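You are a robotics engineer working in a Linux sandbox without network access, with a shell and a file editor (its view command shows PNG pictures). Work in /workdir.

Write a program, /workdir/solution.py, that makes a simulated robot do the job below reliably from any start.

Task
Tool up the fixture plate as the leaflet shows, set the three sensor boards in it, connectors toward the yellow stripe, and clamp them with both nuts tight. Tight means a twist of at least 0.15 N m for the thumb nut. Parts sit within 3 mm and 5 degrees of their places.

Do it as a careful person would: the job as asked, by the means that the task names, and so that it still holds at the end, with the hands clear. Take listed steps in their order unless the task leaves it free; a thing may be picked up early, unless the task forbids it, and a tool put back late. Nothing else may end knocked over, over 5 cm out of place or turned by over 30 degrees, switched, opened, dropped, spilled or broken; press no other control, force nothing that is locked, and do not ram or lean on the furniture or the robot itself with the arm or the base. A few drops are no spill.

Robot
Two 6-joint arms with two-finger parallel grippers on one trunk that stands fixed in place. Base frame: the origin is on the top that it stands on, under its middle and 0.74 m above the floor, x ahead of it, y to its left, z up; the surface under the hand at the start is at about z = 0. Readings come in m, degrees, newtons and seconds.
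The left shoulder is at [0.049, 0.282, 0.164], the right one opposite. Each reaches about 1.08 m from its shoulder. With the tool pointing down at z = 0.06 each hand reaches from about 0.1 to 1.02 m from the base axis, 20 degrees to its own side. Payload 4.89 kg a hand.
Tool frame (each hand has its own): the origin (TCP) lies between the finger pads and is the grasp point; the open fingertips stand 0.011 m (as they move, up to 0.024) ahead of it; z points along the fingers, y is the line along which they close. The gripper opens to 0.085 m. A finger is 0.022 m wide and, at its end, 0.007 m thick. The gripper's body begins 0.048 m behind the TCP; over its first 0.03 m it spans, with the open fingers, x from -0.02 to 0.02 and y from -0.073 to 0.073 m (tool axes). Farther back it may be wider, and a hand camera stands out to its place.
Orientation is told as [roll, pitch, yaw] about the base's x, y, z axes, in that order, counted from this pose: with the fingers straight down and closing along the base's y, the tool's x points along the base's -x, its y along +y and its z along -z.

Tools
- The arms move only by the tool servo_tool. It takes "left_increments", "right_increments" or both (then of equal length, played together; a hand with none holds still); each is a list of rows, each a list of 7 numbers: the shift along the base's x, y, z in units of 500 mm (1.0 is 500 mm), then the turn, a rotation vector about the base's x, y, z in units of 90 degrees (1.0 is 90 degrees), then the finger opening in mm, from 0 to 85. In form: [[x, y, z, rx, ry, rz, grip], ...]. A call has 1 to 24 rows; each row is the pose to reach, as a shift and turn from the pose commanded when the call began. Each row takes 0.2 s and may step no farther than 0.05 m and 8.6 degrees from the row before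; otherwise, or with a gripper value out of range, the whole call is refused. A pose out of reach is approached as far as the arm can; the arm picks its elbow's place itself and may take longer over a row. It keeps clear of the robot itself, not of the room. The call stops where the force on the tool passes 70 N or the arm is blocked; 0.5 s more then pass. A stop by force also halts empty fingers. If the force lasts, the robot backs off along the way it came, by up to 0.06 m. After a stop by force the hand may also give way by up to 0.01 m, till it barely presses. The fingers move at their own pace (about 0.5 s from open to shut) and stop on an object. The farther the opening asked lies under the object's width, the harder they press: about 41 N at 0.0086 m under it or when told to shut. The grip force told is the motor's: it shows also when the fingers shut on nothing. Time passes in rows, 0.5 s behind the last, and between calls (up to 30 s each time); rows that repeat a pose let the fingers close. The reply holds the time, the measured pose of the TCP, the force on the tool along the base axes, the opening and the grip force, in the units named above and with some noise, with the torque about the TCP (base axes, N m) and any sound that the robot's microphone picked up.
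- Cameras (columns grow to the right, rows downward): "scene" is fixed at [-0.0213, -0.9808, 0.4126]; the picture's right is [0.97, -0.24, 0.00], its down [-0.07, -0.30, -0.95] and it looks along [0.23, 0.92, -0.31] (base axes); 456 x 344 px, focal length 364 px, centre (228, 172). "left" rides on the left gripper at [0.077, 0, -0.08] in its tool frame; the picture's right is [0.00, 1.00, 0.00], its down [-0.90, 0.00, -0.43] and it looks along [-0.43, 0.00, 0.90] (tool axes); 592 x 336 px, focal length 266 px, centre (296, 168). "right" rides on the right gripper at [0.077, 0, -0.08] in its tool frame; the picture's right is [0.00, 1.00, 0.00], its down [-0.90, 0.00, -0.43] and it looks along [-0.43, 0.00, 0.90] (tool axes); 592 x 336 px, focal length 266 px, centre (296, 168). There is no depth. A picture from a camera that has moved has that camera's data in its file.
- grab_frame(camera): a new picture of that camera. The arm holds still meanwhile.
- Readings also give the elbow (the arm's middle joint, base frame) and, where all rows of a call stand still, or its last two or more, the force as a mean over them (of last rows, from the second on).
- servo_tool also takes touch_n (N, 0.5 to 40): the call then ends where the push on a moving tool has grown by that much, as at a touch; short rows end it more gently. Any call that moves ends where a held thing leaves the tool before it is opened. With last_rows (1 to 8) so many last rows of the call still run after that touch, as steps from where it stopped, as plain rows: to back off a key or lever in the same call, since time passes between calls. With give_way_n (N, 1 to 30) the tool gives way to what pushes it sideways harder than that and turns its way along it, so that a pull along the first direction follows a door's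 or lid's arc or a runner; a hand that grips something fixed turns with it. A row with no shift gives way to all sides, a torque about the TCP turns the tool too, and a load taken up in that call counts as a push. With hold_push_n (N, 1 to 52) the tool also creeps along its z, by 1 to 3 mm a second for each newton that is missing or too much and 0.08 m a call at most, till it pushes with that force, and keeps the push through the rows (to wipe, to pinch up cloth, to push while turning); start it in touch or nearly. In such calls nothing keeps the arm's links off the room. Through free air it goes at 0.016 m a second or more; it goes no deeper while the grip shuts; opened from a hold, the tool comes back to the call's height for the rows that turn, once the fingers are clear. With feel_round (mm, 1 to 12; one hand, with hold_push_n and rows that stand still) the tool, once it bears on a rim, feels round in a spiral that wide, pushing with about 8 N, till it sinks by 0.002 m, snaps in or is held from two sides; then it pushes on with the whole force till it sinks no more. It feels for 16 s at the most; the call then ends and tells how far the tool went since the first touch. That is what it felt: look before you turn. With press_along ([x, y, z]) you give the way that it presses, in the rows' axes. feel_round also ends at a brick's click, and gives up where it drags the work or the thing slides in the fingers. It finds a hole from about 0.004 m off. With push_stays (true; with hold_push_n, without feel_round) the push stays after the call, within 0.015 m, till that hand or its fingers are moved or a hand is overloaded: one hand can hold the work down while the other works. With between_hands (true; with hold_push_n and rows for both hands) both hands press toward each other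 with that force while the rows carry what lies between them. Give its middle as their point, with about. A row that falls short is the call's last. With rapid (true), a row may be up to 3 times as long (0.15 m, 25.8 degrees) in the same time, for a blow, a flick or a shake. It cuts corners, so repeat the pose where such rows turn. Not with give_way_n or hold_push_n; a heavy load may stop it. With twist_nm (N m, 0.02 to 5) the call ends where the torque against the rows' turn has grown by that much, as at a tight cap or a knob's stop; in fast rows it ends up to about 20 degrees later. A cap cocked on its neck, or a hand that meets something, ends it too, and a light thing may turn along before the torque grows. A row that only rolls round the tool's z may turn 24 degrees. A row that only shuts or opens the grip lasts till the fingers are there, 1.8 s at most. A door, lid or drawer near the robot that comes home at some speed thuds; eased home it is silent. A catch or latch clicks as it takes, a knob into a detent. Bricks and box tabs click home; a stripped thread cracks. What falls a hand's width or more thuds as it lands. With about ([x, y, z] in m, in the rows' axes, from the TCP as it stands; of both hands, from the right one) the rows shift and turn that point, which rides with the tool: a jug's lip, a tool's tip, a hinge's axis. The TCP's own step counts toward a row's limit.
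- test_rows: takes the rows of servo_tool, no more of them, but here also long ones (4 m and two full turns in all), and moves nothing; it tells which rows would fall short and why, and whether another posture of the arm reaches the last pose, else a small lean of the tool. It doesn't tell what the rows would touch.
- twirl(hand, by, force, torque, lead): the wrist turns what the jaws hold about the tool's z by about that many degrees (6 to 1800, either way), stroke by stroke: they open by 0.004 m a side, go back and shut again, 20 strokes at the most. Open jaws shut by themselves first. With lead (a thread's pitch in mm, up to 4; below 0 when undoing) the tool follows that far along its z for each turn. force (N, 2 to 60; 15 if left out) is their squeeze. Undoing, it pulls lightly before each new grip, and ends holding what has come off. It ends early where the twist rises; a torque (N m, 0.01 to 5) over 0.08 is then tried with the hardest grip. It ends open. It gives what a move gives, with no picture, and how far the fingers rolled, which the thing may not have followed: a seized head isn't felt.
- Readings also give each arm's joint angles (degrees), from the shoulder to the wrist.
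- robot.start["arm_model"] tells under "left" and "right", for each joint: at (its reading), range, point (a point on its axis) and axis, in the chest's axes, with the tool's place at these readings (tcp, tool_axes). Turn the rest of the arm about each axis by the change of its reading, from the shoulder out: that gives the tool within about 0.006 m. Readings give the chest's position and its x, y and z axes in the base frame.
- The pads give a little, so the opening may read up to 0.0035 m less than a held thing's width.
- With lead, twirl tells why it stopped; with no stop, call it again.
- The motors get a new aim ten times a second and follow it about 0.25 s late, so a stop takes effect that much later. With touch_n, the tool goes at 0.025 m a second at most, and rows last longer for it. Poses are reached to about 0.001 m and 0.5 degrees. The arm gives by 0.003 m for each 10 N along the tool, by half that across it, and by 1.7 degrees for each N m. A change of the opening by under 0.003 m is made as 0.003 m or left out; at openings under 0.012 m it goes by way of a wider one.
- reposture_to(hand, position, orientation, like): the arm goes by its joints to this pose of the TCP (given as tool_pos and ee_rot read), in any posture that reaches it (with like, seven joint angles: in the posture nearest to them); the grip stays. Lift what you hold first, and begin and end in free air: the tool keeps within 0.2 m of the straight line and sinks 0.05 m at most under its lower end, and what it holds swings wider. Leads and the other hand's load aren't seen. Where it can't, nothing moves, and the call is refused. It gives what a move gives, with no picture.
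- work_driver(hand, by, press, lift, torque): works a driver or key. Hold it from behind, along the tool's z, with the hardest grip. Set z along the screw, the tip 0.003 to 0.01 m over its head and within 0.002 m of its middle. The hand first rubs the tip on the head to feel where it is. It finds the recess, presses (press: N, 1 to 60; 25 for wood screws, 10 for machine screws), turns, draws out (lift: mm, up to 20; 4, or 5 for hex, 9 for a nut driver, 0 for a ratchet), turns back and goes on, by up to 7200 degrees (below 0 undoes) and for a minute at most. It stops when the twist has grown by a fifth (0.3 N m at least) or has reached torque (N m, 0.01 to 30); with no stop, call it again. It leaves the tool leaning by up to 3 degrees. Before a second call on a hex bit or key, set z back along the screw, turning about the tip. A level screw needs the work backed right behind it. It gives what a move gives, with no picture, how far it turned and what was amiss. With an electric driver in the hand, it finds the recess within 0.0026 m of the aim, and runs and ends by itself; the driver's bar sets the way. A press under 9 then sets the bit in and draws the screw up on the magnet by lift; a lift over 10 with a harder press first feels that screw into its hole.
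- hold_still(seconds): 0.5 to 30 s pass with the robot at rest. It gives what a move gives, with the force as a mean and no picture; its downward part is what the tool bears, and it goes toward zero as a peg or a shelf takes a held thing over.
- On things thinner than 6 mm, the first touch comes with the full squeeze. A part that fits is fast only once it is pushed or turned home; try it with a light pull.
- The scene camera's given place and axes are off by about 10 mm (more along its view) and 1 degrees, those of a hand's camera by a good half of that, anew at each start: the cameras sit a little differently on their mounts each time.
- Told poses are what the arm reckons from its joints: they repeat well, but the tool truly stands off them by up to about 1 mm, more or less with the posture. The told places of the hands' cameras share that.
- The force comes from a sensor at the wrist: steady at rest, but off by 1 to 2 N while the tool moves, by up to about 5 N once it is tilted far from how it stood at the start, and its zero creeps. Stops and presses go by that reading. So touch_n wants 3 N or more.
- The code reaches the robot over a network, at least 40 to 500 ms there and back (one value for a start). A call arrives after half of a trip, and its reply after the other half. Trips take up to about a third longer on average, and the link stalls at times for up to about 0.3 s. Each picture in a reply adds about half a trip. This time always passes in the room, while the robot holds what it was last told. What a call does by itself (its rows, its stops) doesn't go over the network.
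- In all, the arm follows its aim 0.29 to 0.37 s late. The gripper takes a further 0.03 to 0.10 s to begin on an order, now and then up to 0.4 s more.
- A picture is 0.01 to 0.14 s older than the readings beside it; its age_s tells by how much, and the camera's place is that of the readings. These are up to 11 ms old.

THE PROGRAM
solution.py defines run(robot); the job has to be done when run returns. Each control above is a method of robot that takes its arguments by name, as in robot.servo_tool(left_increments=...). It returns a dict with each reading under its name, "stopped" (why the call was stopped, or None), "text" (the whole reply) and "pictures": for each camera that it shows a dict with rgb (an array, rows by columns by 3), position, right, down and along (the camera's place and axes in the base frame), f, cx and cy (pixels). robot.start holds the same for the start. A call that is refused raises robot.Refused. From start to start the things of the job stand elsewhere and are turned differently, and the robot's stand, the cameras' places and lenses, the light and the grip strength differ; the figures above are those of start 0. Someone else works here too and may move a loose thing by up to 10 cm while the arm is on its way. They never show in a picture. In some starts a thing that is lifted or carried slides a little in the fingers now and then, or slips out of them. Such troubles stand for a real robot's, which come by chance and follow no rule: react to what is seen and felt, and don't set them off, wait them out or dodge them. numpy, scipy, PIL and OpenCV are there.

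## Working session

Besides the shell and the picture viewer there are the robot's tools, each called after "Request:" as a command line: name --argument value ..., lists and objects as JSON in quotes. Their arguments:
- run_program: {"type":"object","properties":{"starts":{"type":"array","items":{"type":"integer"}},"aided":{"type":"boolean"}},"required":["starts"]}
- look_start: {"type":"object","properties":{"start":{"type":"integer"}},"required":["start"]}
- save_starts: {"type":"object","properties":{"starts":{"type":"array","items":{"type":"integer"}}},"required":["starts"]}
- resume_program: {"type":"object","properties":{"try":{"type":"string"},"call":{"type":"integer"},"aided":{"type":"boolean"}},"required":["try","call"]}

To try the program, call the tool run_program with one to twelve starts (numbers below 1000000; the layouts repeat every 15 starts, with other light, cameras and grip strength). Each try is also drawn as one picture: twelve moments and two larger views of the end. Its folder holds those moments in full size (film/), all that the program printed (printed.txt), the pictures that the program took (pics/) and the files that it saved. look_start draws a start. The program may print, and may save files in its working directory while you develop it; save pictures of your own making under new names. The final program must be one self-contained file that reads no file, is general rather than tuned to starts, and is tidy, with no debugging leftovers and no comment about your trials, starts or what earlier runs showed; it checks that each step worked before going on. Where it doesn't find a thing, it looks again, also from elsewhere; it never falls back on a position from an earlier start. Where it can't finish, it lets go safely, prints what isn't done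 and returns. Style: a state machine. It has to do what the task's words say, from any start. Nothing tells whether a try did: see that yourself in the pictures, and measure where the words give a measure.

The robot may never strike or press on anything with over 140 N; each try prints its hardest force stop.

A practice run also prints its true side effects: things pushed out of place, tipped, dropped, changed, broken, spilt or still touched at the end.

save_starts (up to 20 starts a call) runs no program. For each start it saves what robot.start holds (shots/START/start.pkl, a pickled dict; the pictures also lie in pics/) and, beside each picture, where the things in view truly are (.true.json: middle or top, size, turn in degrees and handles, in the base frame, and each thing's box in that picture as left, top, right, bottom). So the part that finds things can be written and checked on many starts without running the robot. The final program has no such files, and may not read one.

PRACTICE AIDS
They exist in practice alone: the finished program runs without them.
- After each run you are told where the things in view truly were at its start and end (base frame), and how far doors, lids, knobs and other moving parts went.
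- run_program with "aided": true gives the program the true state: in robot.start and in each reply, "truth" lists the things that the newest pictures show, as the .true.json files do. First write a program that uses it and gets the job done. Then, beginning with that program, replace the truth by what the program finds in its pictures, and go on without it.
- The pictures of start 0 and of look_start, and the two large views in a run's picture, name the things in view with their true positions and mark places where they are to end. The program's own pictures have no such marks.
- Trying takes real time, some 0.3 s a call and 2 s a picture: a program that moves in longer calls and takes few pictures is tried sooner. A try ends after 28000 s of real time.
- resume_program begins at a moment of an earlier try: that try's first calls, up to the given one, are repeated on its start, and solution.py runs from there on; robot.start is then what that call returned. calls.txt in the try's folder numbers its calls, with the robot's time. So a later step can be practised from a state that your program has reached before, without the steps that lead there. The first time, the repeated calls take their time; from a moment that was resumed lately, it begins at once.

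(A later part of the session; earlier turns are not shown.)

```bash
cd /workdir && ls -la . src dev runs | head -120 && wc -l src/*
```

```text
.:
total 144
drwxr-xr-x 10 agent agent   4096 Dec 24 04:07 .
drwxr-xr-x 22 root  root    4096 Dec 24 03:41 ..
drwxr-xr-x  2 agent agent   4096 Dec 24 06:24 __pycache__
drwxr-xr-x  2 agent agent   4096 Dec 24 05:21 data
drwxr-xr-x  2 agent agent   4096 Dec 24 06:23 dev
drwxr-xr-x  2 agent agent   4096 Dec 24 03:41 pics
drwxr-xr-x 61 agent agent   4096 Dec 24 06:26 runs
drwxr-xr-x 17 agent agent   4096 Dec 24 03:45 shots
-rw-r--r--  1 agent agent 102087 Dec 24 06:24 solution.py
drwxr-xr-x  2 agent agent   4096 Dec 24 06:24 src
drwxr-xr-x  3 agent agent   4096 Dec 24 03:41 start0

dev:
total 11188
drwxr-xr-x  2 agent agent    4096 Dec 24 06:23 .
drwxr-xr-x 10 agent agent    4096 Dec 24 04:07 ..
-rw-r--r--  1 agent agent  692768 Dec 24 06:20 a.png
-rw-r--r--  1 agent agent    1177 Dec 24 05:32 a.py
-rw-r--r--  1 agent agent  299301 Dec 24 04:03 b.png
-rw-r--r--  1 agent agent    1662 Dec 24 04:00 ba0.py
-rw-r--r--  1 agent agent    3460 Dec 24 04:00 ba1.py
-rwxr-xr-x  1 agent agent     310 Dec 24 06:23 build.sh
-rw-r--r--  1 agent agent    4837 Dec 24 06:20 env.py
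-rw-r--r--  1 agent agent    1747 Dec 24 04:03 geo.py
-rw-r--r--  1 agent agent    3408 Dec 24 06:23 hooks.py
-rw-r--r--  1 agent agent     521 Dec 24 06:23 inj_aim.py
-rw-r--r--  1 agent agent    1795 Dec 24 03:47 lib0.py
-rw-r--r--  1 agent agent 4056113 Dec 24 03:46 m0.png
-rw-r--r--  1 agent agent 2471429 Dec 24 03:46 m1.png
-rw-r--r--  1 agent agent 3761011 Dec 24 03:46 m2.png
-rw-r--r--  1 agent agent    1388 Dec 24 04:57 mock.py
-rw-r--r--  1 agent agent    1170 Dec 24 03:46 mont.py
-rw-r--r--  1 agent agent     841 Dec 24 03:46 mont2.py
-rw-r--r--  1 agent agent    1090 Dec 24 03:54 ortho.py
-rw-r--r--  1 agent agent    1501 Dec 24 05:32 p.py
-rw-r--r--  1 agent agent     599 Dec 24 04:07 rec.py
-rw-r--r--  1 agent agent    1111 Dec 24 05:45 rerun.py
-rw-r--r--  1 agent agent     978 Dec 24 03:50 show.py
-rw-r--r--  1 agent agent     209 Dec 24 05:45 sub.py
-rw-r--r--  1 agent agent    1094 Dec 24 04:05 t1.py
-rw-r--r--  1 agent agent    1344 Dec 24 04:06 t2.py
-rw-r--r--  1 agent agent     520 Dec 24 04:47 t3.py
-rw-r--r--  1 agent agent    1731 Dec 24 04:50 t4.py
-rw-r--r--  1 agent agent     683 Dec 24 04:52 t5.py
-rw-r--r--  1 agent agent     531 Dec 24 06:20 times.py
-rw-r--r--  1 agent agent     809 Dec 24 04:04 tk.py
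-rw-r--r--  1 agent agent    1883 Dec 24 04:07 x1.py
-rw-r--r--  1 agent agent    3520 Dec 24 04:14 x2.py
-rw-r--r--  1 agent agent    4290 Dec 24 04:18 x3.py
-rw-r--r--  1 agent agent    5422 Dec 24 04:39 x4.py
-rw-r--r--  1 agent agent    5842 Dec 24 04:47 x5.py
-rw-r--r--  1 agent agent    2676 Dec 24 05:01 x6.py
-rw-r--r--  1 agent agent    4574 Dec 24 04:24 xc.py

runs:
total 244
drwxr-xr-x 61 agent agent 4096 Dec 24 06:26 .
drwxr-xr-x 10 agent agent 4096 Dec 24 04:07 ..
drwxr-xr-x  3 agent agent 4096 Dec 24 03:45 002_start1
drwxr-xr-x  4 agent agent 4096 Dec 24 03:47 003_start0
drwxr-xr-x  4 agent agent 4096 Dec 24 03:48 004_start0
drwxr-xr-x  4 agent agent 4096 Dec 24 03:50 005_start0
drwxr-xr-x  4 agent agent 4096 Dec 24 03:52 006_start1
drwxr-xr-x  4 agent agent 4096 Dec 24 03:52 006_start2
drwxr-xr-x  4 agent agent 4096 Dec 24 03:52 006_start3
drwxr-xr-x  4 agent agent 4096 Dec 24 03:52 006_start4
drwxr-xr-x  4 agent agent 4096 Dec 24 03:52 006_start5
drwxr-xr-x  4 agent agent 4096 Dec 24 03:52 006_start6
drwxr-xr-x  4 agent agent 4096 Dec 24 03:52 006_start7
drwxr-xr-x  4 agent agent 4096 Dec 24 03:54 007_start10
drwxr-xr-x  4 agent agent 4096 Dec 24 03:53 007_start11
drwxr-xr-x  4 agent agent 4096 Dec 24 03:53 007_start12
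drwxr-xr-x  4 agent agent 4096 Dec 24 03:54 007_start13
drwxr-xr-x  4 agent agent 4096 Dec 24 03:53 007_start14
drwxr-xr-x  4 agent agent 4096 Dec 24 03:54 007_start8
drwxr-xr-x  4 agent agent 4096 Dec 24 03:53 007_start9
drwxr-xr-x  4 agent agent 4096 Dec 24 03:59 008_start0
drwxr-xr-x  4 agent agent 4096 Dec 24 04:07 009_start0
drwxr-xr-x  4 agent agent 4096 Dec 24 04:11 010_start0
drwxr-xr-x  4 agent agent 4096 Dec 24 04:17 011_start0
drwxr-xr-x  4 agent agent 4096 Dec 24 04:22 012_start0
drwxr-xr-x  4 agent agent 4096 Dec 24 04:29 013_start0
drwxr-xr-x  4 agent agent 4096 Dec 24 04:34 014_start0
drwxr-xr-x  4 agent agent 4096 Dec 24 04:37 015_start0
drwxr-xr-x  4 agent agent 4096 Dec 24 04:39 016_start0
drwxr-xr-x  4 agent agent 4096 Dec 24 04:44 017_start0
drwxr-xr-x  4 agent agent 4096 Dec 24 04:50 018_start0
drwxr-xr-x  4 agent agent 4096 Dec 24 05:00 019_start0
drwxr-xr-x  4 agent agent 4096 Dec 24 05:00 019_start1
drwxr-xr-x  4 agent agent 4096 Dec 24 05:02 020_start2
drwxr-xr-x  4 agent agent 4096 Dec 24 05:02 020_start3
drwxr-xr-x  4 agent agent 4096 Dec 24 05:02 020_start4
drwxr-xr-x  4 agent agent 4096 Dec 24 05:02 020_start5
drwxr-xr-x  4 agent agent 4096 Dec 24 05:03 020_start6
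drwxr-xr-x  4 agent agent 4096 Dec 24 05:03 020_start7
drwxr-xr-x  4 agent agent 4096 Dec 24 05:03 020_start8
drwxr-xr-x  4 agent agent 4096 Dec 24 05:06 021_start10
drwxr-xr-x  4 agent agent 4096 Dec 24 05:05 021_start11
drwxr-xr-x  4 agent agent 4096 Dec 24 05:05 021_start12
drwxr-xr-x  4 agent agent 4096 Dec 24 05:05 021_start13
drwxr-xr-x  4 agent agent 4096 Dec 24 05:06 021_start14
drwxr-xr-x  4 agent agent 4096 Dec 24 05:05 021_start2
drwxr-xr-x  4 agent agent 4096 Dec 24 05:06 021_start5
drwxr-xr-x  4 agent agent 4096 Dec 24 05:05 021_start9
drwxr-xr-x  4 agent agent 4096 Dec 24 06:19 022_start0
drwxr-xr-x  4 agent agent 4096 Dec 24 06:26 023_start1
drwxr-xr-x  4 agent agent 4096 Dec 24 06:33 023_start10
drwxr-xr-x  4 agent agent 4096 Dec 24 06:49 023_start11
drwxr-xr-x  4 agent agent 4096 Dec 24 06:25 023_start12
drwxr-xr-x  4 agent agent 4096 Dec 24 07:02 023_start2
drwxr-xr-x  4 agent agent 4096 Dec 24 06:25 023_start3
drwxr-xr-x  4 agent agent 4096 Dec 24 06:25 023_start4
drwxr-xr-x  4 agent agent 4096 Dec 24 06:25 023_start5
drwxr-xr-x  4 agent agent 4096 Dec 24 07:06 023_start6
drwxr-xr-x  4 agent agent 4096 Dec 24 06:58 023_start7
drwxr-xr-x  4 agent agent 4096 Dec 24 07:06 023_start8
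drwxr-xr-x  4 agent agent 4096 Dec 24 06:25 023_start9
  105 src/a_head.py
   96 src/b_kin.py
  265 src/c_shapes.py
  266 src/d_view.py
  103 src/e_arm.py
  114 src/f_terrain.py
  101 src/g_route.py
  135 src/h_find.py
  154 src/i_world.py
  180 src/j_plan.py
   61 src/k_see.py
  393 src/z_main.py
 1973 total
```

```bash
cd /workdir && cat src/z_main.py
```

```text
# --------------------------------------------------------------------------------------
# The job
# --------------------------------------------------------------------------------------

# Where the camera goes to survey the table: x, y toward the arm's own side, z, yaw and pitch.
SURVEY = ((0.20, 0.80, 0.48, 60, 25), (0.52, 0.58, 0.50, 0, 25), (0.61, 0.33, 0.45, 0, 22), (0.71, 0.08, 0.50, 130, 10),
          (0.50, 0.00, 0.50, 0, 25), (0.50, 0.28, 0.48, 0, 25), (0.28, 0.00, 0.46, 0, 25), (0.22, -0.10, 0.44, 0, 40),
          (0.28, 0.28, 0.48, 0, 25), (0.33, 0.60, 0.48, 0, 25))
# From where it views the plate to find its own place on the hand: reach, yaw and pitch.
CALIBRATION = ((0.30, 0, 20), (0.24, 0, -5), (0.26, -80, 0), (0.26, -150, 15), (0.26, -80, 25), (0.26, 70, 10),
               (0.33, -40, 10), (0.33, 30, 25))
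WIDE = 0.085
TALLEST_LOOSE_PART = 0.025
MOST_SETBACKS = 14
NUT_PITCH_MM, NUT_TORQUE = 1.0, 0.3


class Job:
    """The state machine: each state is a method that returns the next state, or None at the end."""

    def __init__(self, robot):
        self.robot = robot
        self.arms = [Arm(robot, "left"), Arm(robot, "right")]
        self.arms[0].other, self.arms[1].other = self.arms[1], self.arms[0]
        self.world, self.views = None, []
        self.pick, self.goal, self.held = None, None, None
        self.refused, self.setbacks, self.last_seen, self.audited = [], 0, None, True

    def run(self):
        state = self.survey
        while state is not None:
            try:
                state = state()
            except (self.robot.Refused, np.linalg.LinAlgError) as error:
                self.setback(f"{state.__name__} failed: {error}")
                state = None if state == self.finish else self.recover

    # ---- helpers -----------------------------------------------------------------------

    def setback(self, reason):
        self.setbacks += 1
        print(reason)

    def relief(self, *without):
        if self.world is None:
            return Relief(np.full(GRID_SIZE, Terrain.TALLEST, np.float32))
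        return self.world.relief(*without, lowest=TALLEST_LOOSE_PART)

    def rest(self, arm):
        return distance(arm.aim, arm.rest) < 0.01 or travel(arm, arm.rest, self.relief())

    def go(self, arm, goal, opening=WIDE):
        """Takes an empty hand to a pose, with the other arm out of its way."""
        if room_for(arm, [goal], self.relief(), other_at_rest=True) < LEAST_ROOM or not self.rest(arm.other):
            return False
        self.arm, arm.opening = arm, opening
        return travel(arm, goal, self.relief())

    def tour(self, shift):
        views = []
        for arm in self.arms:
            for x, y, z, yaw, pitch in SURVEY:
                if self.go(arm, arm.viewing((x - shift, (y + shift) * arm.sign, z), 0.0, yaw * arm.sign, pitch)):
                    views.append(arm.look())
        return views

    def look_around(self, point, reach, count, yaw=0.0, pitch=5.0):
        """Views of a point from several sides."""
        views = []
        for arm, more in itertools.product((self.arm, self.arm.other), (0, 180, 90, -90, 45, -135, -45, 135)):
            if len(views) < count and self.go(arm, arm.viewing(point, reach, yaw + more, pitch)):
                views.append(arm.look())
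        return views

    def confirmed(self, part, view):
        """Whether that view, or else a closer one from another side, shows the part in its seat."""
        return (sits(self.world, part, part.frame, view)
                or any(sits(self.world, part, part.frame, closer) for closer in self.look_around(part.middle, 0.17, 2, 90.0)))

    def holding(self):
        return self.held is not None and -0.005 < self.arm.gap - self.pick.grip.width < 0.003

    def lower(self, target, force, stride=0.0025, beyond=0.0):
        """Moves the hand down to a pose, or that far beyond it, but no farther than until it presses on something.

        Returns how far above the pose it ends. An early stop is tried again, as it may be a false one.
        """
        for _ in range(2):
            self.arm.move(raised(target, -beyond), stride, touch_n=force)
            if self.arm.tool[2, 3] - target[2, 3] < 0.002:
                break
        return self.arm.tool[2, 3] - target[2, 3]

    def let_go(self, opening):
        self.held, self.arm.opening = None, opening
        self.arm.follow([raised(self.arm.aim, 0.5 * MM)] * 4)
        self.arm.move(raised(self.arm.aim, HOVER), 0.015)

    def lose(self, part):
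        self.world.parts.remove(part)
        self.last_seen = part.middle
        return self.choose

    def add(self, found):
        """Takes the best of the sighted parts, as many as are missing."""
        for score, kind, fit in found:
            if score > 0.2 and len(self.world.loose(kind)) < len(self.world.open_seats(kind)):
                self.world.parts.append(Part(kind, fit.frame))

    def missing(self):
        counts = collections.Counter(seat.kind for seat in self.world.open_seats())
        return counts - collections.Counter(part.kind for part in self.world.loose())

    # ---- states: getting to know the table -----------------------------------------------

    def survey(self):
        self.views += self.tour(0.04 * self.setbacks)
        plate = find_plate(self.views)
        if plate is None:
            self.setback("The fixture plate was not seen.")
            return self.survey if self.setbacks < 3 else self.finish
        self.world = World(plate)
        self.world.learn(self.views)
        return self.calibrate

    def calibrate(self):
        for arm in (self.arm, self.arm.other):
            if arm.plate is None:
                goals = [arm.viewing(self.world.plate[:3, 3], reach + 0.03 * self.setbacks, yaw * arm.sign, pitch)
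                         for reach, yaw, pitch in CALIBRATION]
                views = list(itertools.islice((arm.look() for goal in goals if self.go(arm, goal)), 6))
                arm.plate = calibrate(arm, views, self.world.plate)
                self.views += views
        if all(arm.plate is not None for arm in self.arms):
            return self.take_stock
        self.setback("A camera's place on its hand could not be measured.")
        return self.calibrate if self.setbacks < 3 else self.finish

    def take_stock(self):
        first, second = (arm.plate for arm in self.arms)
        self.world = world = World(levelled(nudged(first, difference(second, first) / 2), PLATE_TOP))
        views, self.views, self.setbacks = self.views, [], 0
        for view in views:
            view.forget()
        world.learn(views)
        self.add(find_parts(views, self.missing(), world.plate, [], world.table()))
        world.learn()
        return self.choose

    def search(self):
        """Looks for a missing part, first where one was last seen and then all over the table."""
        world, kind = self.world, self.world.open_seats()[0].kind
        area = world.table()
        if self.last_seen is None:
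            self.setback(f"Looking all over the table for a {kind}.")
            views = self.tour(0.01 * (self.setbacks % 5))
        else:
            views = self.look_around(self.last_seen, 0.38 if kind == "bar" else 0.30, 4, pitch=15.0)
            area &= footprint([(SHAPES["pin"], pose(self.last_seen))], 0.24)
        self.last_seen = None
        self.add(find_parts(views, self.missing(), world.plate, world.things()[1:], area))
        world.learn(views)
        return self.choose

    def inspect(self):
        """Measures the chosen part, and the room around it, from several sides."""
        part = self.pick.part
        views = self.look_around(part.middle, 0.24, *((2, yaw_of(part.frame), 25.0) if part.kind == "bar" else (3, yaw_of(part.frame), 0.0)))
        frame = measure_loose(self.world, part, views) if views else part.frame
        if frame is None:
            self.setback(f"A {part.kind} is not where it was.")
            return self.lose(part)
        part.frame, part.inspected = frame, True
        self.world.learn(views)
        return self.choose

    # ---- states: moving a part -----------------------------------------------------------

    def choose(self):
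        world = self.world
        if self.setbacks > MOST_SETBACKS:
            return self.finish
        if not self.audited:
            return self.audit
        if not world.open_seats():
            return self.retighten
        parts, arms = world.loose(world.open_seats()[0].kind), (self.arm, self.arm.other)
        if not parts or (self.last_seen is not None and self.missing()):
            return self.search
        planners = [Planner(world, part, self.refused) for part in parts]
        for method in (Planner.to_seat, Planner.aside):
            plans = [plan for planner in planners if (plan := method(planner, arms))]
            if plans:
                _, self.pick, self.goal = min(plans, key=lambda plan: plan[0])
                part = self.pick.part
                doubtful = part.kind == "bar" or (part.kind == "board" and part.frame[2, 3] > 0.005)
                self.arm = self.pick.arm
                return self.inspect if doubtful and not part.inspected else self.approach
        for part in parts:
            if not part.inspected:
                self.pick = Pick(self.arm, part, *[None] * 5)
                return self.inspect
        print(f"No way was found to take the next {parts[0].kind}.")
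        return self.finish

    def approach(self):
        pick, part = self.pick, self.pick.part
        tool = pick.frame @ pick.grip.tool
        if not self.go(pick.arm, pose(HOVER * part.up) @ tool, pick.opening):
            self.refused.append((pick.arm, tool))
            self.setback(f"The {pick.arm.side} hand did not get to a {part.kind}.")
            return self.choose
        frame = measure_loose(self.world, part, [self.arm.look()])
        if frame is None:
            part.inspected = False
            self.setback(f"A {part.kind} does not show under the hand.")
            return self.inspect
        shift, part.frame = frame @ inverse(part.frame), frame
        self.pick = pick._replace(frame=shift @ pick.frame)
        return self.grasp if distance(shift @ tool, tool) < 0.004 and angle_between(shift @ tool, tool) < 5.0 else self.choose

    def grasp(self):
        arm, pick, part = self.arm, self.pick, self.pick.part
        tool = pick.frame @ pick.grip.tool
        arm.move(pose(0.6 * HOVER * part.up) @ tool, 0.01)
        if self.lower(tool, 7.0, 0.004) < 0.003:
            arm.grip(0.0)
            self.held = inverse(pick.grip.tool)
            if self.holding():
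                return self.carry
        self.setback(f"A {part.kind} was not gripped.")
        self.let_go(pick.opening)
        part.inspected = False
        return self.inspect

    def carry(self):
        arm, pick, part = self.arm, self.pick, self.pick.part
        start, load = arm.aim, apply(self.held, part.shape.skin(0.008))
        if pick.way_out.any():
            arm.move(pose(pick.way_out + MM * UP) @ arm.aim, 0.004)
        arm.move(pose(0.015 * part.up) @ arm.aim, 0.008)
        planner = Planner(self.world, part, self.refused)
        more = (planner.seats(arm, pick.grip, start) if self.goal.seat else
                planner.places_aside(arm, pick.grip, start, Part(part.kind, self.goal.frame).upward))
        for self.goal in itertools.chain([self.goal], itertools.islice(more, 6)):
            tool = self.goal.frame @ pick.grip.tool
            hover = raised(tool, 0.012 + (self.goal.seat.entry if self.goal.seat else 0.0))
            if self.holding() and travel(arm, hover, self.relief(part), load) and self.holding():
                return self.insert if self.goal.seat else self.set_down
            if not self.holding():
                return self.dropped
            self.refused.append((arm, tool))
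        self.setback(f"No way was found to carry a {part.kind}.")
        return self.recover

    def insert(self):
        """Aims by sight and lowers the part; where it stands up on a rim, feels round for the way in."""
        arm, part, seat, place = self.arm, self.pick.part, self.goal.seat, self.goal.frame
        rests_at = 0.0065 if part.kind == "nut" else 0.0

        def is_in():
            height = arm.tool[2, 3] - target[2, 3] - rests_at
            if part.kind == "nut":
                return height < 0.001
            return abs(height) < 0.002 or (height < seat.entry and sits(self.world, part, place, arm.look()))

        for attempt in range(3):
            view = arm.look()
            self.held = measure_held(part, self.held, view, height_known=attempt > 0)
            others = self.world.things(part) + [(part.shape, view.tool @ self.held)]
            target = plate_offset(self.world, view, others) @ place @ inverse(self.held)
            if attempt:
                arm.move(raised(arm.aim, 0.010), 0.01)
            arm.move(raised(target, seat.entry + 0.004), 0.005)
            self.lower(raised(target, rests_at), 5.0 if part.kind == "board" else 8.0, beyond=0.007)
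            done = self.holding() and is_in()
            if self.holding() and not done:
                arm.follow([arm.aim] * 2, hold_push_n=9.0, feel_round=4.0)
                done = self.holding() and (is_in() or part.kind == "nut")
            if not self.holding():
                return self.dropped
            if done:
                return self.screw_down if part.kind == "nut" else self.release
            height = arm.tool[2, 3] - target[2, 3]
            print(f"A {part.kind} stopped {height / MM:.1f} mm above its seat.")
            if height < seat.entry - 0.004:
                break
            self.held = pose((0.0, 0.0, height - seat.entry)) @ self.held
        self.setback(f"A {part.kind} did not go into its seat.")
        arm.move(raised(arm.aim, target[2, 3] + seat.entry + 0.012 - arm.aim[2, 3]), 0.005)
        return self.recover

    def release(self):
        self.let_go(self.goal.opening)
        return self.verify

    def twirl(self):
        """Turns the nut under the hand until it is tight; returns whether it got so."""
        for _ in range(3):
            self.arm.note(self.robot.twirl(hand=self.arm.side, by=1800, force=15, torque=NUT_TORQUE, lead=NUT_PITCH_MM))
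            if self.arm.stopped:
                return "twist" in self.arm.stopped
        return False

    def screw_down(self):
        self.goal.seat.tight = self.twirl()
        self.goal.seat.hand = self.arm, self.goal.frame @ self.pick.grip.tool
        return self.release

    def verify(self):
        part, seat = self.pick.part, self.goal.seat
        part.frame = self.goal.frame
        if not self.confirmed(part, self.arm.look()):
            self.setback(f"A {part.kind} is not in its seat.")
            return self.lose(part)
        part.seat, seat.part, self.setbacks = seat, part, 0
        self.audited = bool(self.world.open_seats(part.kind))
        print(f"A {part.kind} is in its seat.")
        return self.choose

    def audit(self):
        """Checks that every seated part that can be seen is still in its seat."""
        world, self.audited = self.world, True
        for view in self.look_around(world.plate[:3, 3], 0.23, 1, yaw_of(world.plate), 20.0):
            for seat in reversed(world.seats):
                part = seat.part
                if (part is not None and view.shows(apply(part.frame, part.shape.skin(0.005)), world.things(part)[1:]).mean() > 0.45
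                        and not self.confirmed(part, view)):
                    self.setback(f"A {part.kind} has left its seat.")
                    seat.part, seat.tight = None, False
                    self.lose(part)
        return self.choose

    def set_down(self):
        arm, part = self.arm, self.pick.part
        self.setbacks += 1
        self.lower(self.goal.frame @ self.pick.grip.tool, 4.0, 0.002, 0.004)
        self.let_go(self.goal.opening)
        part.frame, part.inspected = self.goal.frame, False
        return self.choose

    def dropped(self):
        part = self.pick.part
        self.setback(f"A {part.kind} slipped out of the fingers.")
        part.frame = levelled(self.arm.tool @ self.held, 0.0)
        self.let_go(self.pick.opening)
        self.audited = not any(seat.part for seat in self.world.seats)
        return self.lose(part)

    def recover(self):
        """Sets down what the hand holds, to begin afresh."""
        if self.world is None or any(arm.plate is None for arm in self.arms):
            return self.finish
        if self.held is None:
            return self.choose
        arm, part, grip = self.arm, self.pick.part, self.pick.grip
        load, upward = apply(self.held, part.shape.skin(0.008)), Part(part.kind, arm.tool @ self.held).upward
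        goals = Planner(self.world, part, self.refused).places_aside(arm, grip, arm.tool, upward)
        for self.goal in itertools.islice(goals, 10):
            if self.holding() and travel(arm, raised(self.goal.frame @ grip.tool, 0.012), self.relief(part), load):
                return self.set_down
        if not self.holding():
            return self.dropped
        self.goal = Goal(levelled(arm.tool @ self.held, 0.0) @ stance(part.kind, upward), None, self.pick.opening, 0.0)
        return self.set_down

    # ---- states: the end -----------------------------------------------------------------

    def retighten(self):
        """The second nut may have drawn the bar away from the first, so both are tried again."""
        for seat in self.world.seats:
            if seat.kind == "nut":
                arm, tool = seat.hand
                seat.tight = False
                if self.go(arm, raised(tool, HOVER), seat.part.shape.skin(0.02)[:, 0].max() * 2 + 0.010):
                    seat.tight = self.lower(tool, 7.0, 0.004) < 0.003 and self.twirl()
                    self.let_go(0.035)
        return self.finish

    def finish(self):
        for arm in (self.arm, self.arm.other):
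            self.rest(arm)
        seats = leaflet_steps() if self.world is None else self.world.seats
        undone = collections.Counter(f"{seat.kind} not set" if seat.part is None else "nut not tight"
                                     for seat in seats if seat.part is None or (seat.kind == "nut" and not seat.tight))
        print("Not done: " + ", ".join(f"{count} x {what}" for what, count in undone.items()) if undone else "The job is done.")


def run(robot):
    Job(robot).run()
```

```bash
cd /workdir && cat src/a_head.py src/c_shapes.py
```

```text
"""Tools up the fixture plate as the leaflet shows and clamps three sensor boards in it.

Lengths are in metres and angles in degrees unless a name says otherwise. A pose is a
4 x 4 matrix. Parts have their origin in the middle of their underside.
"""
import collections
import functools
import heapq
import itertools
import math

import cv2
import numpy as np
from scipy.spatial.transform import Rotation

MM = 0.001
UP = np.array([0.0, 0.0, 1.0])


# --------------------------------------------------------------------------------------
# Poses
# --------------------------------------------------------------------------------------

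def pose(position=(0.0, 0.0, 0.0), rotation=None):
    result = np.eye(4)
    result[:3, 3] = position
    if rotation is not None:
        result[:3, :3] = rotation
    return result


def turn(axis, degrees):
    """A turn about 'x', 'y' or 'z' as a pose."""
    i, j = {"x": (1, 2), "y": (2, 0), "z": (0, 1)}[axis]
    c, s = math.cos(math.radians(degrees)), math.sin(math.radians(degrees))
    result = np.eye(4)
    result[i, i], result[i, j], result[j, i], result[j, j] = c, -s, s, c
    return result


def flat(x, y, z=0.0, yaw=0.0):
    return pose((x, y, z)) @ turn("z", yaw)


def raised(frame, height):
    return pose((0.0, 0.0, height)) @ frame


def inverse(frame):
    return pose(-frame[:3, :3].T @ frame[:3, 3], frame[:3, :3].T)


def apply(frame, points):
    return np.asarray(points) @ frame[:3, :3].T + frame[:3, 3]


def nudged(frame, step):
    """The pose shifted by step[:3] and turned about its origin by step[3:] (radians)."""
    return pose(frame[:3, 3] + step[:3], cv2.Rodrigues(np.asarray(step[3:], float))[0] @ frame[:3, :3])


def difference(frame, start):
    """The step that nudges start onto frame."""
    spin = Rotation.from_matrix(frame[:3, :3] @ start[:3, :3].T).as_rotvec()
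    return np.concatenate([frame[:3, 3] - start[:3, 3], spin])


def distance(a, b):
    return float(np.linalg.norm(a[:3, 3] - b[:3, 3]))


def angle_between(a, b):
    return math.degrees(np.linalg.norm(difference(a, b)[3:]))


def yaw_of(frame):
    return math.degrees(math.atan2(frame[1, 0] - frame[0, 1], frame[0, 0] + frame[1, 1]))


def tilt_of(frame):
    return math.degrees(math.acos(np.clip(frame[2, 2], -1.0, 1.0)))


def wrap(degrees, period=360.0):
    return (degrees + period / 2) % period - period / 2


def unit(vectors):
    vectors = np.asarray(vectors, float)
    return vectors / np.maximum(np.linalg.norm(vectors, axis=-1, keepdims=True), 1e-12)


def spread(shift, lean, spin=None):
    """Standard deviations of a pose: shift (one or three values), lean and spin (degrees)."""
    angles = np.radians([lean, lean, lean if spin is None else spin])
    return np.concatenate([np.broadcast_to(shift, 3), angles])


DOWN = turn("y", 180.0)


def hand_pose(position, yaw=0.0, pitch=0.0, roll=0.0):
    """The tool pointing down; a positive pitch swings its camera up and over it."""
    return pose(position) @ turn("z", yaw) @ turn("y", pitch) @ turn("x", roll) @ DOWN


# --------------------------------------------------------------------------------------
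# Shapes of the plate, the parts and the hand
# --------------------------------------------------------------------------------------

PLATE_TOP = 0.042
PLATE_HALF = (0.089, 0.151)
SLOTS = (-0.082, 0.0, 0.082)
STUDS = (-0.137, 0.137)
STUD_HEIGHT = 0.041
DOWEL_HEIGHT = 0.010
DOWEL_ROW = 0.0515
LEDGE = 0.014
PEG = 0.010
BOARD_THICKNESS = 0.0016

# Colour mixes that rise on crossing an edge outward.
BRIGHTER = (0.30, 0.59, 0.11)
DARKER = (-0.30, -0.59, -0.11)
OFF_RED = (-0.8, 0.4, 0.4)
OFF_YELLOW = (-0.4, -0.4, 0.8)
OFF_GREY = (-1.0, 0.0, 1.0)
ANY = (0.0, 0.0, 0.0)


class Shape:
    """Solid boxes and upright cylinders, and the edges on them that a camera can measure.

    An edge point has a tangent, an outward direction, a colour cue and a role: a STEP is
    measured wherever it shows, a RIDGE is a thin bright line, an OUTLINE is measured only
    where the shape does not lie behind it.
    """

    STEP, RIDGE, OUTLINE = 0, 1, 2

    def __init__(self):
        self.boxes, self.cylinders, self.sides = [], [], []
        self.edges = np.zeros((0, 14))

    @staticmethod
    def corners(low, high, count=2):
        """A box's corners, with count points along each of its level edges."""
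        return np.array(list(itertools.product(*map(np.linspace, low, high, (count, count, 2)))))

    def _add(self, points, tangents, outward, cue, role, weight):
        columns = [np.broadcast_to(c, (len(points), 3)) for c in (points, tangents, outward, cue)]
        extra = np.broadcast_to([role, weight], (len(points), 2))
        self.edges = np.vstack([self.edges, np.hstack(columns + [extra])])

    def line(self, a, b, outward, cue, role=STEP, pitch=0.003, weight=1.0):
        a, b = np.array(a, float), np.array(b, float)
        length = np.linalg.norm(b - a)
        count = max(1, round(length / pitch) - 1)
        points = a + (b - a) * ((np.arange(count) + 1) / (count + 1))[:, None]
        self._add(points, (b - a) / length, unit(outward), cue, role, weight)

    def rectangle(self, x0, x1, y0, y1, z, cue, role=STEP, pitch=0.003, weight=1.0):
        corners = [(x0, y0, z), (x1, y0, z), (x1, y1, z), (x0, y1, z)]
        for k, outward in enumerate([(0, -1, 0), (1, 0, 0), (0, 1, 0), (-1, 0, 0)]):
            self.line(corners[k], corners[(k + 1) % 4], outward, cue, role, pitch, weight)

    def circle(self, centre, radius, cue, role=STEP, count=12, weight=1.0, lean=0.0):
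        angles = (np.arange(count) + 0.5) * 2 * math.pi / count
        radial = np.stack([np.cos(angles), np.sin(angles), 0 * angles], axis=1)
        self._add(np.array(centre) + radius * radial, np.cross(UP, radial), unit(radial + lean * UP), cue, role, weight)

    def box(self, x0, x1, y0, y1, z0, z1, cue=None, pitch=0.003):
        low, high = np.array([x0, y0, z0]), np.array([x1, y1, z1])
        self.boxes.append((low, high))
        if cue is None:
            return
        for along in range(3):
            others = [axis for axis in range(3) if axis != along]
            for ends in itertools.product((0, 1), repeat=2):
                a, b, outward = low.copy(), high.copy(), np.zeros(3)
                for axis, end in zip(others, ends):
                    a[axis] = b[axis] = (low, high)[end][axis]
                    outward[axis] = 2 * end - 1
                self.line(a, b, outward, cue, self.OUTLINE, pitch)

    def cylinder(self, x, y, radius, z0, z1, cue=None, chamfer=0.0):
        z0, z1 = z0 + chamfer, z1 - chamfer
        self.cylinders.append((np.array([x, y]), radius, z0, z1))
        if cue is not None:
            self.circle((x, y, z0), radius, cue, self.OUTLINE, 24, lean=-1.0)
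            self.circle((x, y, z1), radius, cue, self.OUTLINE, 24, lean=1.0)
            self.sides.append((np.array([x, y]), radius, z0, z1, cue))

    def hides(self, eye, points):
        """Which points the shape hides from the eye; all in the shape's own axes."""
        rays = points - eye
        rays = np.where(np.abs(rays) < 1e-9, 1e-9, rays)
        hidden = np.zeros(len(points), bool)
        for low, high in self.boxes:
            a, b = (low - eye) / rays, (high - eye) / rays
            enter, leave = np.minimum(a, b).max(axis=1), np.maximum(a, b).min(axis=1)
            hidden |= (enter < leave) & (enter < 1.0) & (leave > 0.0)
        for centre, radius, z0, z1 in self.cylinders:
            start, square = eye[:2] - centre, (rays[:, :2] ** 2).sum(axis=1)
            middle = -(rays[:, :2] @ start) / square
            rest = middle ** 2 - (start @ start - radius ** 2) / square
            half = np.sqrt(np.maximum(rest, 0.0))
            a, b = (z0 - eye[2]) / rays[:, 2], (z1 - eye[2]) / rays[:, 2]
            enter, leave = np.maximum(middle - half, np.minimum(a, b)), np.minimum(middle + half, np.maximum(a, b))
            hidden |= (rest > 0) & (enter < leave) & (enter < 1.0) & (leave > 0.0)
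        return hidden

    def edges_from(self, eye):
        """The edge points in sight from the eye, and their outward directions across the sight line."""
        extra = Shape()
        for centre, radius, z0, z1, cue in self.sides:
            toward = eye[:2] - centre
            if np.linalg.norm(toward) > 2.5 * radius:
                for sign in (-1, 1):
                    angle = math.atan2(toward[1], toward[0]) + sign * math.acos(radius / np.linalg.norm(toward))
                    radial = np.array([math.cos(angle), math.sin(angle), 0.0])
                    foot = np.append(centre, 0.0) + radius * radial
                    extra.line(foot + z0 * UP, foot + z1 * UP, radial, cue, self.OUTLINE, 0.002)
        edges = np.vstack([self.edges, extra.edges])
        points, sight = edges[:, :3], unit(edges[:, :3] - eye)
        outward = np.cross(edges[:, 3:6], sight)
        steep = np.linalg.norm(outward, axis=1) > 0.3
        outward = unit(outward) * np.sign((outward * edges[:, 6:9]).sum(axis=1))[:, None]
        outline = edges[:, 12] == self.OUTLINE
        probe = np.where(outline[:, None], points + 0.5 * MM * outward + 0.2 * sight, points - 0.5 * MM * sight)
        keep = steep & ~self.hides(eye, probe)
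        return edges[keep], outward[keep]

    def contains(self, points, margin=0.0):
        inside = np.zeros(len(points), bool)
        for low, high in self.boxes:
            inside |= ((points > low - margin) & (points < high + margin)).all(axis=1)
        for centre, radius, z0, z1 in self.cylinders:
            inside |= ((np.linalg.norm(points[:, :2] - centre, axis=1) < radius + margin)
                       & (points[:, 2] > z0 - margin) & (points[:, 2] < z1 + margin))
        return inside

    @functools.lru_cache(maxsize=64)
    def skin(self, pitch):
        """Points spread over the shape's surface, its corners included."""
        def steps(a, b):
            return np.linspace(a, b, max(2, math.ceil((b - a) / pitch) + 1))

        groups = []
        for low, high in self.boxes:
            grid = np.stack(np.meshgrid(*map(steps, low, high)), axis=-1).reshape(-1, 3)
            groups.append(grid[((grid == low) | (grid == high)).any(axis=1)])
        for centre, radius, z0, z1 in self.cylinders:
            for r, z in [(r, z) for r in steps(0.0, radius)[:-1] for z in (z0, z1)] + [(radius, z) for z in steps(z0, z1)]:
                angles = np.linspace(0, 2 * math.pi, max(1, math.ceil(2 * math.pi * r / min(pitch, radius / 2))), False)
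                groups.append(np.column_stack([centre[0] + r * np.cos(angles), centre[1] + r * np.sin(angles), z + 0 * angles]))
        points = np.vstack(groups)
        return points[~self.contains(points, -1e-4)]


def plate_shape():
    """The plate, with its origin in the middle of its top and x toward the yellow stripe."""
    shape, (hx, hy) = Shape(), PLATE_HALF
    shape.box(-hx, hx, -hy, hy, -PLATE_TOP, 0.0)
    shape.rectangle(-hx, hx, -hy, hy, 0.0, DARKER, pitch=0.006)
    shape.line((0.0696, -0.108, 0), (0.0696, 0.108, 0), (-1, 0, 0), OFF_YELLOW, pitch=0.006)
    for sign in (-1, 1):
        shape.line((0.0696, sign * 0.108, 0), (0.087, sign * 0.108, 0), (0, sign, 0), OFF_YELLOW)
    for y in SLOTS:
        shape.circle((0, y, 0), 0.0039, BRIGHTER)
        for x, dy in itertools.product((-DOWEL_ROW, DOWEL_ROW), (-0.018, 0.018)):
            shape.cylinder(x, y + dy, 0.003, 0.0, DOWEL_HEIGHT)
    for y in STUDS:
        shape.cylinder(0.0, y, 0.003, 0.0, STUD_HEIGHT)
    return shape


def pin_shape(cue):
    shape = Shape()
    shape.cylinder(0, 0, 0.0036, 0.0, PEG + MM)
    shape.cylinder(0, 0, 0.007, PEG, PEG + LEDGE, cue, 0.8 * MM)
    return shape


def block_shape():
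    """The stop block, with its ledge toward +x."""
    shape = Shape()
    shape.box(-0.013, 0.013, -0.030, 0.030, 0.0, LEDGE, OFF_RED)
    shape.box(-0.013, 0.0045, -0.030, 0.030, 0.0, 0.021, OFF_RED)
    for y0, y1 in ((-0.030, -0.0275), (0.0275, 0.030)):
        shape.box(-0.013, 0.013, y0, y1, 0.0, 0.021, OFF_RED)
    shape.edges = shape.edges[np.unique(shape.edges[:, :3].round(5), axis=0, return_index=True)[1]]
    for y in (-0.018, 0.018):
        shape.circle((-0.004, y, 0.021), 0.0032, BRIGHTER, weight=2.0)
    return shape


def sleeve_shape():
    shape = Shape()
    shape.cylinder(0, 0, 0.009, 0.0, 0.019, OFF_YELLOW, 0.5 * MM)
    shape.circle((0, 0, 0.019), 0.0035, BRIGHTER)
    return shape


def nut_shape():
    shape = Shape()
    shape.cylinder(0, 0, 0.008, 0.0, 0.008)
    shape.cylinder(0, 0, 0.0126, 0.008, 0.020, ANY)
    shape.circle((0, 0, 0.020), 0.0033, BRIGHTER, weight=2.0)
    return shape


def bar_shape():
    """The hold-down bar, along y, on its rubber pad."""
    shape = Shape()
    shape.box(-0.011, 0.011, -0.151, 0.151, 0.003, 0.015, BRIGHTER, pitch=0.005)
    shape.box(-0.008, 0.008, -0.115, 0.115, 0.0, 0.003)
    for y in STUDS:
        shape.circle((0, y, 0.015), 0.0035, BRIGHTER)
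    return shape


def board_shape():
    """The sensor board, with its connector toward +x."""
    shape, top = Shape(), BOARD_THICKNESS
    shape.box(-0.040, 0.040, -0.025, 0.025, 0.0, top)
    shape.box(0.0195, 0.0305, -0.016, 0.016, top, 0.0126)
    shape.cylinder(-0.022, -0.011, 0.004, top, 0.0096)
    shape.rectangle(-0.0395, 0.0395, -0.0245, 0.0245, top, BRIGHTER, Shape.RIDGE)
    shape.rectangle(0.0215, 0.0285, -0.014, 0.014, 0.0126, BRIGHTER)
    shape.rectangle(0.0195, 0.0305, -0.016, 0.016, 0.0126, DARKER)
    shape.circle((-0.022, -0.011, 0.0096), 0.004, DARKER)
    return shape


def fingertip(gap):
    """How far the fingertips stand ahead of the TCP at an opening."""
    return math.sqrt(0.05715 ** 2 - (gap / 2 - 0.005) ** 2) - 0.0325


def finger_shape(millimetres):
    """Both fingers and their links at an opening, in the tool's axes."""
    shape, half, tip = Shape(), millimetres * MM / 2, fingertip(millimetres * MM)
    for width, y0, y1, z0, z1 in ((0.011, 0.0, 0.0075, tip - 0.038, tip),
                                  (0.008, 0.005, 0.014, tip - 0.038, tip - 0.018),
                                  (0.0135, 0.004, 0.022, tip - 0.045, tip - 0.032),
                                  (0.0135, 0.004, 0.031, -0.050, tip - 0.040),
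                                  (0.0195, 0.001, 0.014, -0.050, tip - 0.038)):
        shape.box(-width, width, half + y0, half + y1, z0, z1)
        shape.box(-width, width, -half - y1, -half - y0, z0, z1)
    reach = 0.058 + 0.015 * millimetres / 85
    shape.box(-0.020, 0.020, -reach, reach, -0.085, -0.048)
    return shape


def palm_shape():
    """The gripper's housing and the camera on its bracket, in the tool's axes."""
    shape = Shape()
    shape.cylinder(0, 0, 0.042, -0.150, -0.078)
    shape.box(0.030, 0.095, -0.024, 0.024, -0.125, -0.072)
    return shape


PALM = palm_shape()
PLATE = plate_shape()
SHAPES = {"pin": pin_shape(OFF_GREY), "block": block_shape(), "board": board_shape(),
          "sleeve": sleeve_shape(), "bar": bar_shape(), "nut": nut_shape()}
SHAPES_OVER_PLATE = {**SHAPES, "pin": pin_shape(ANY)}
```

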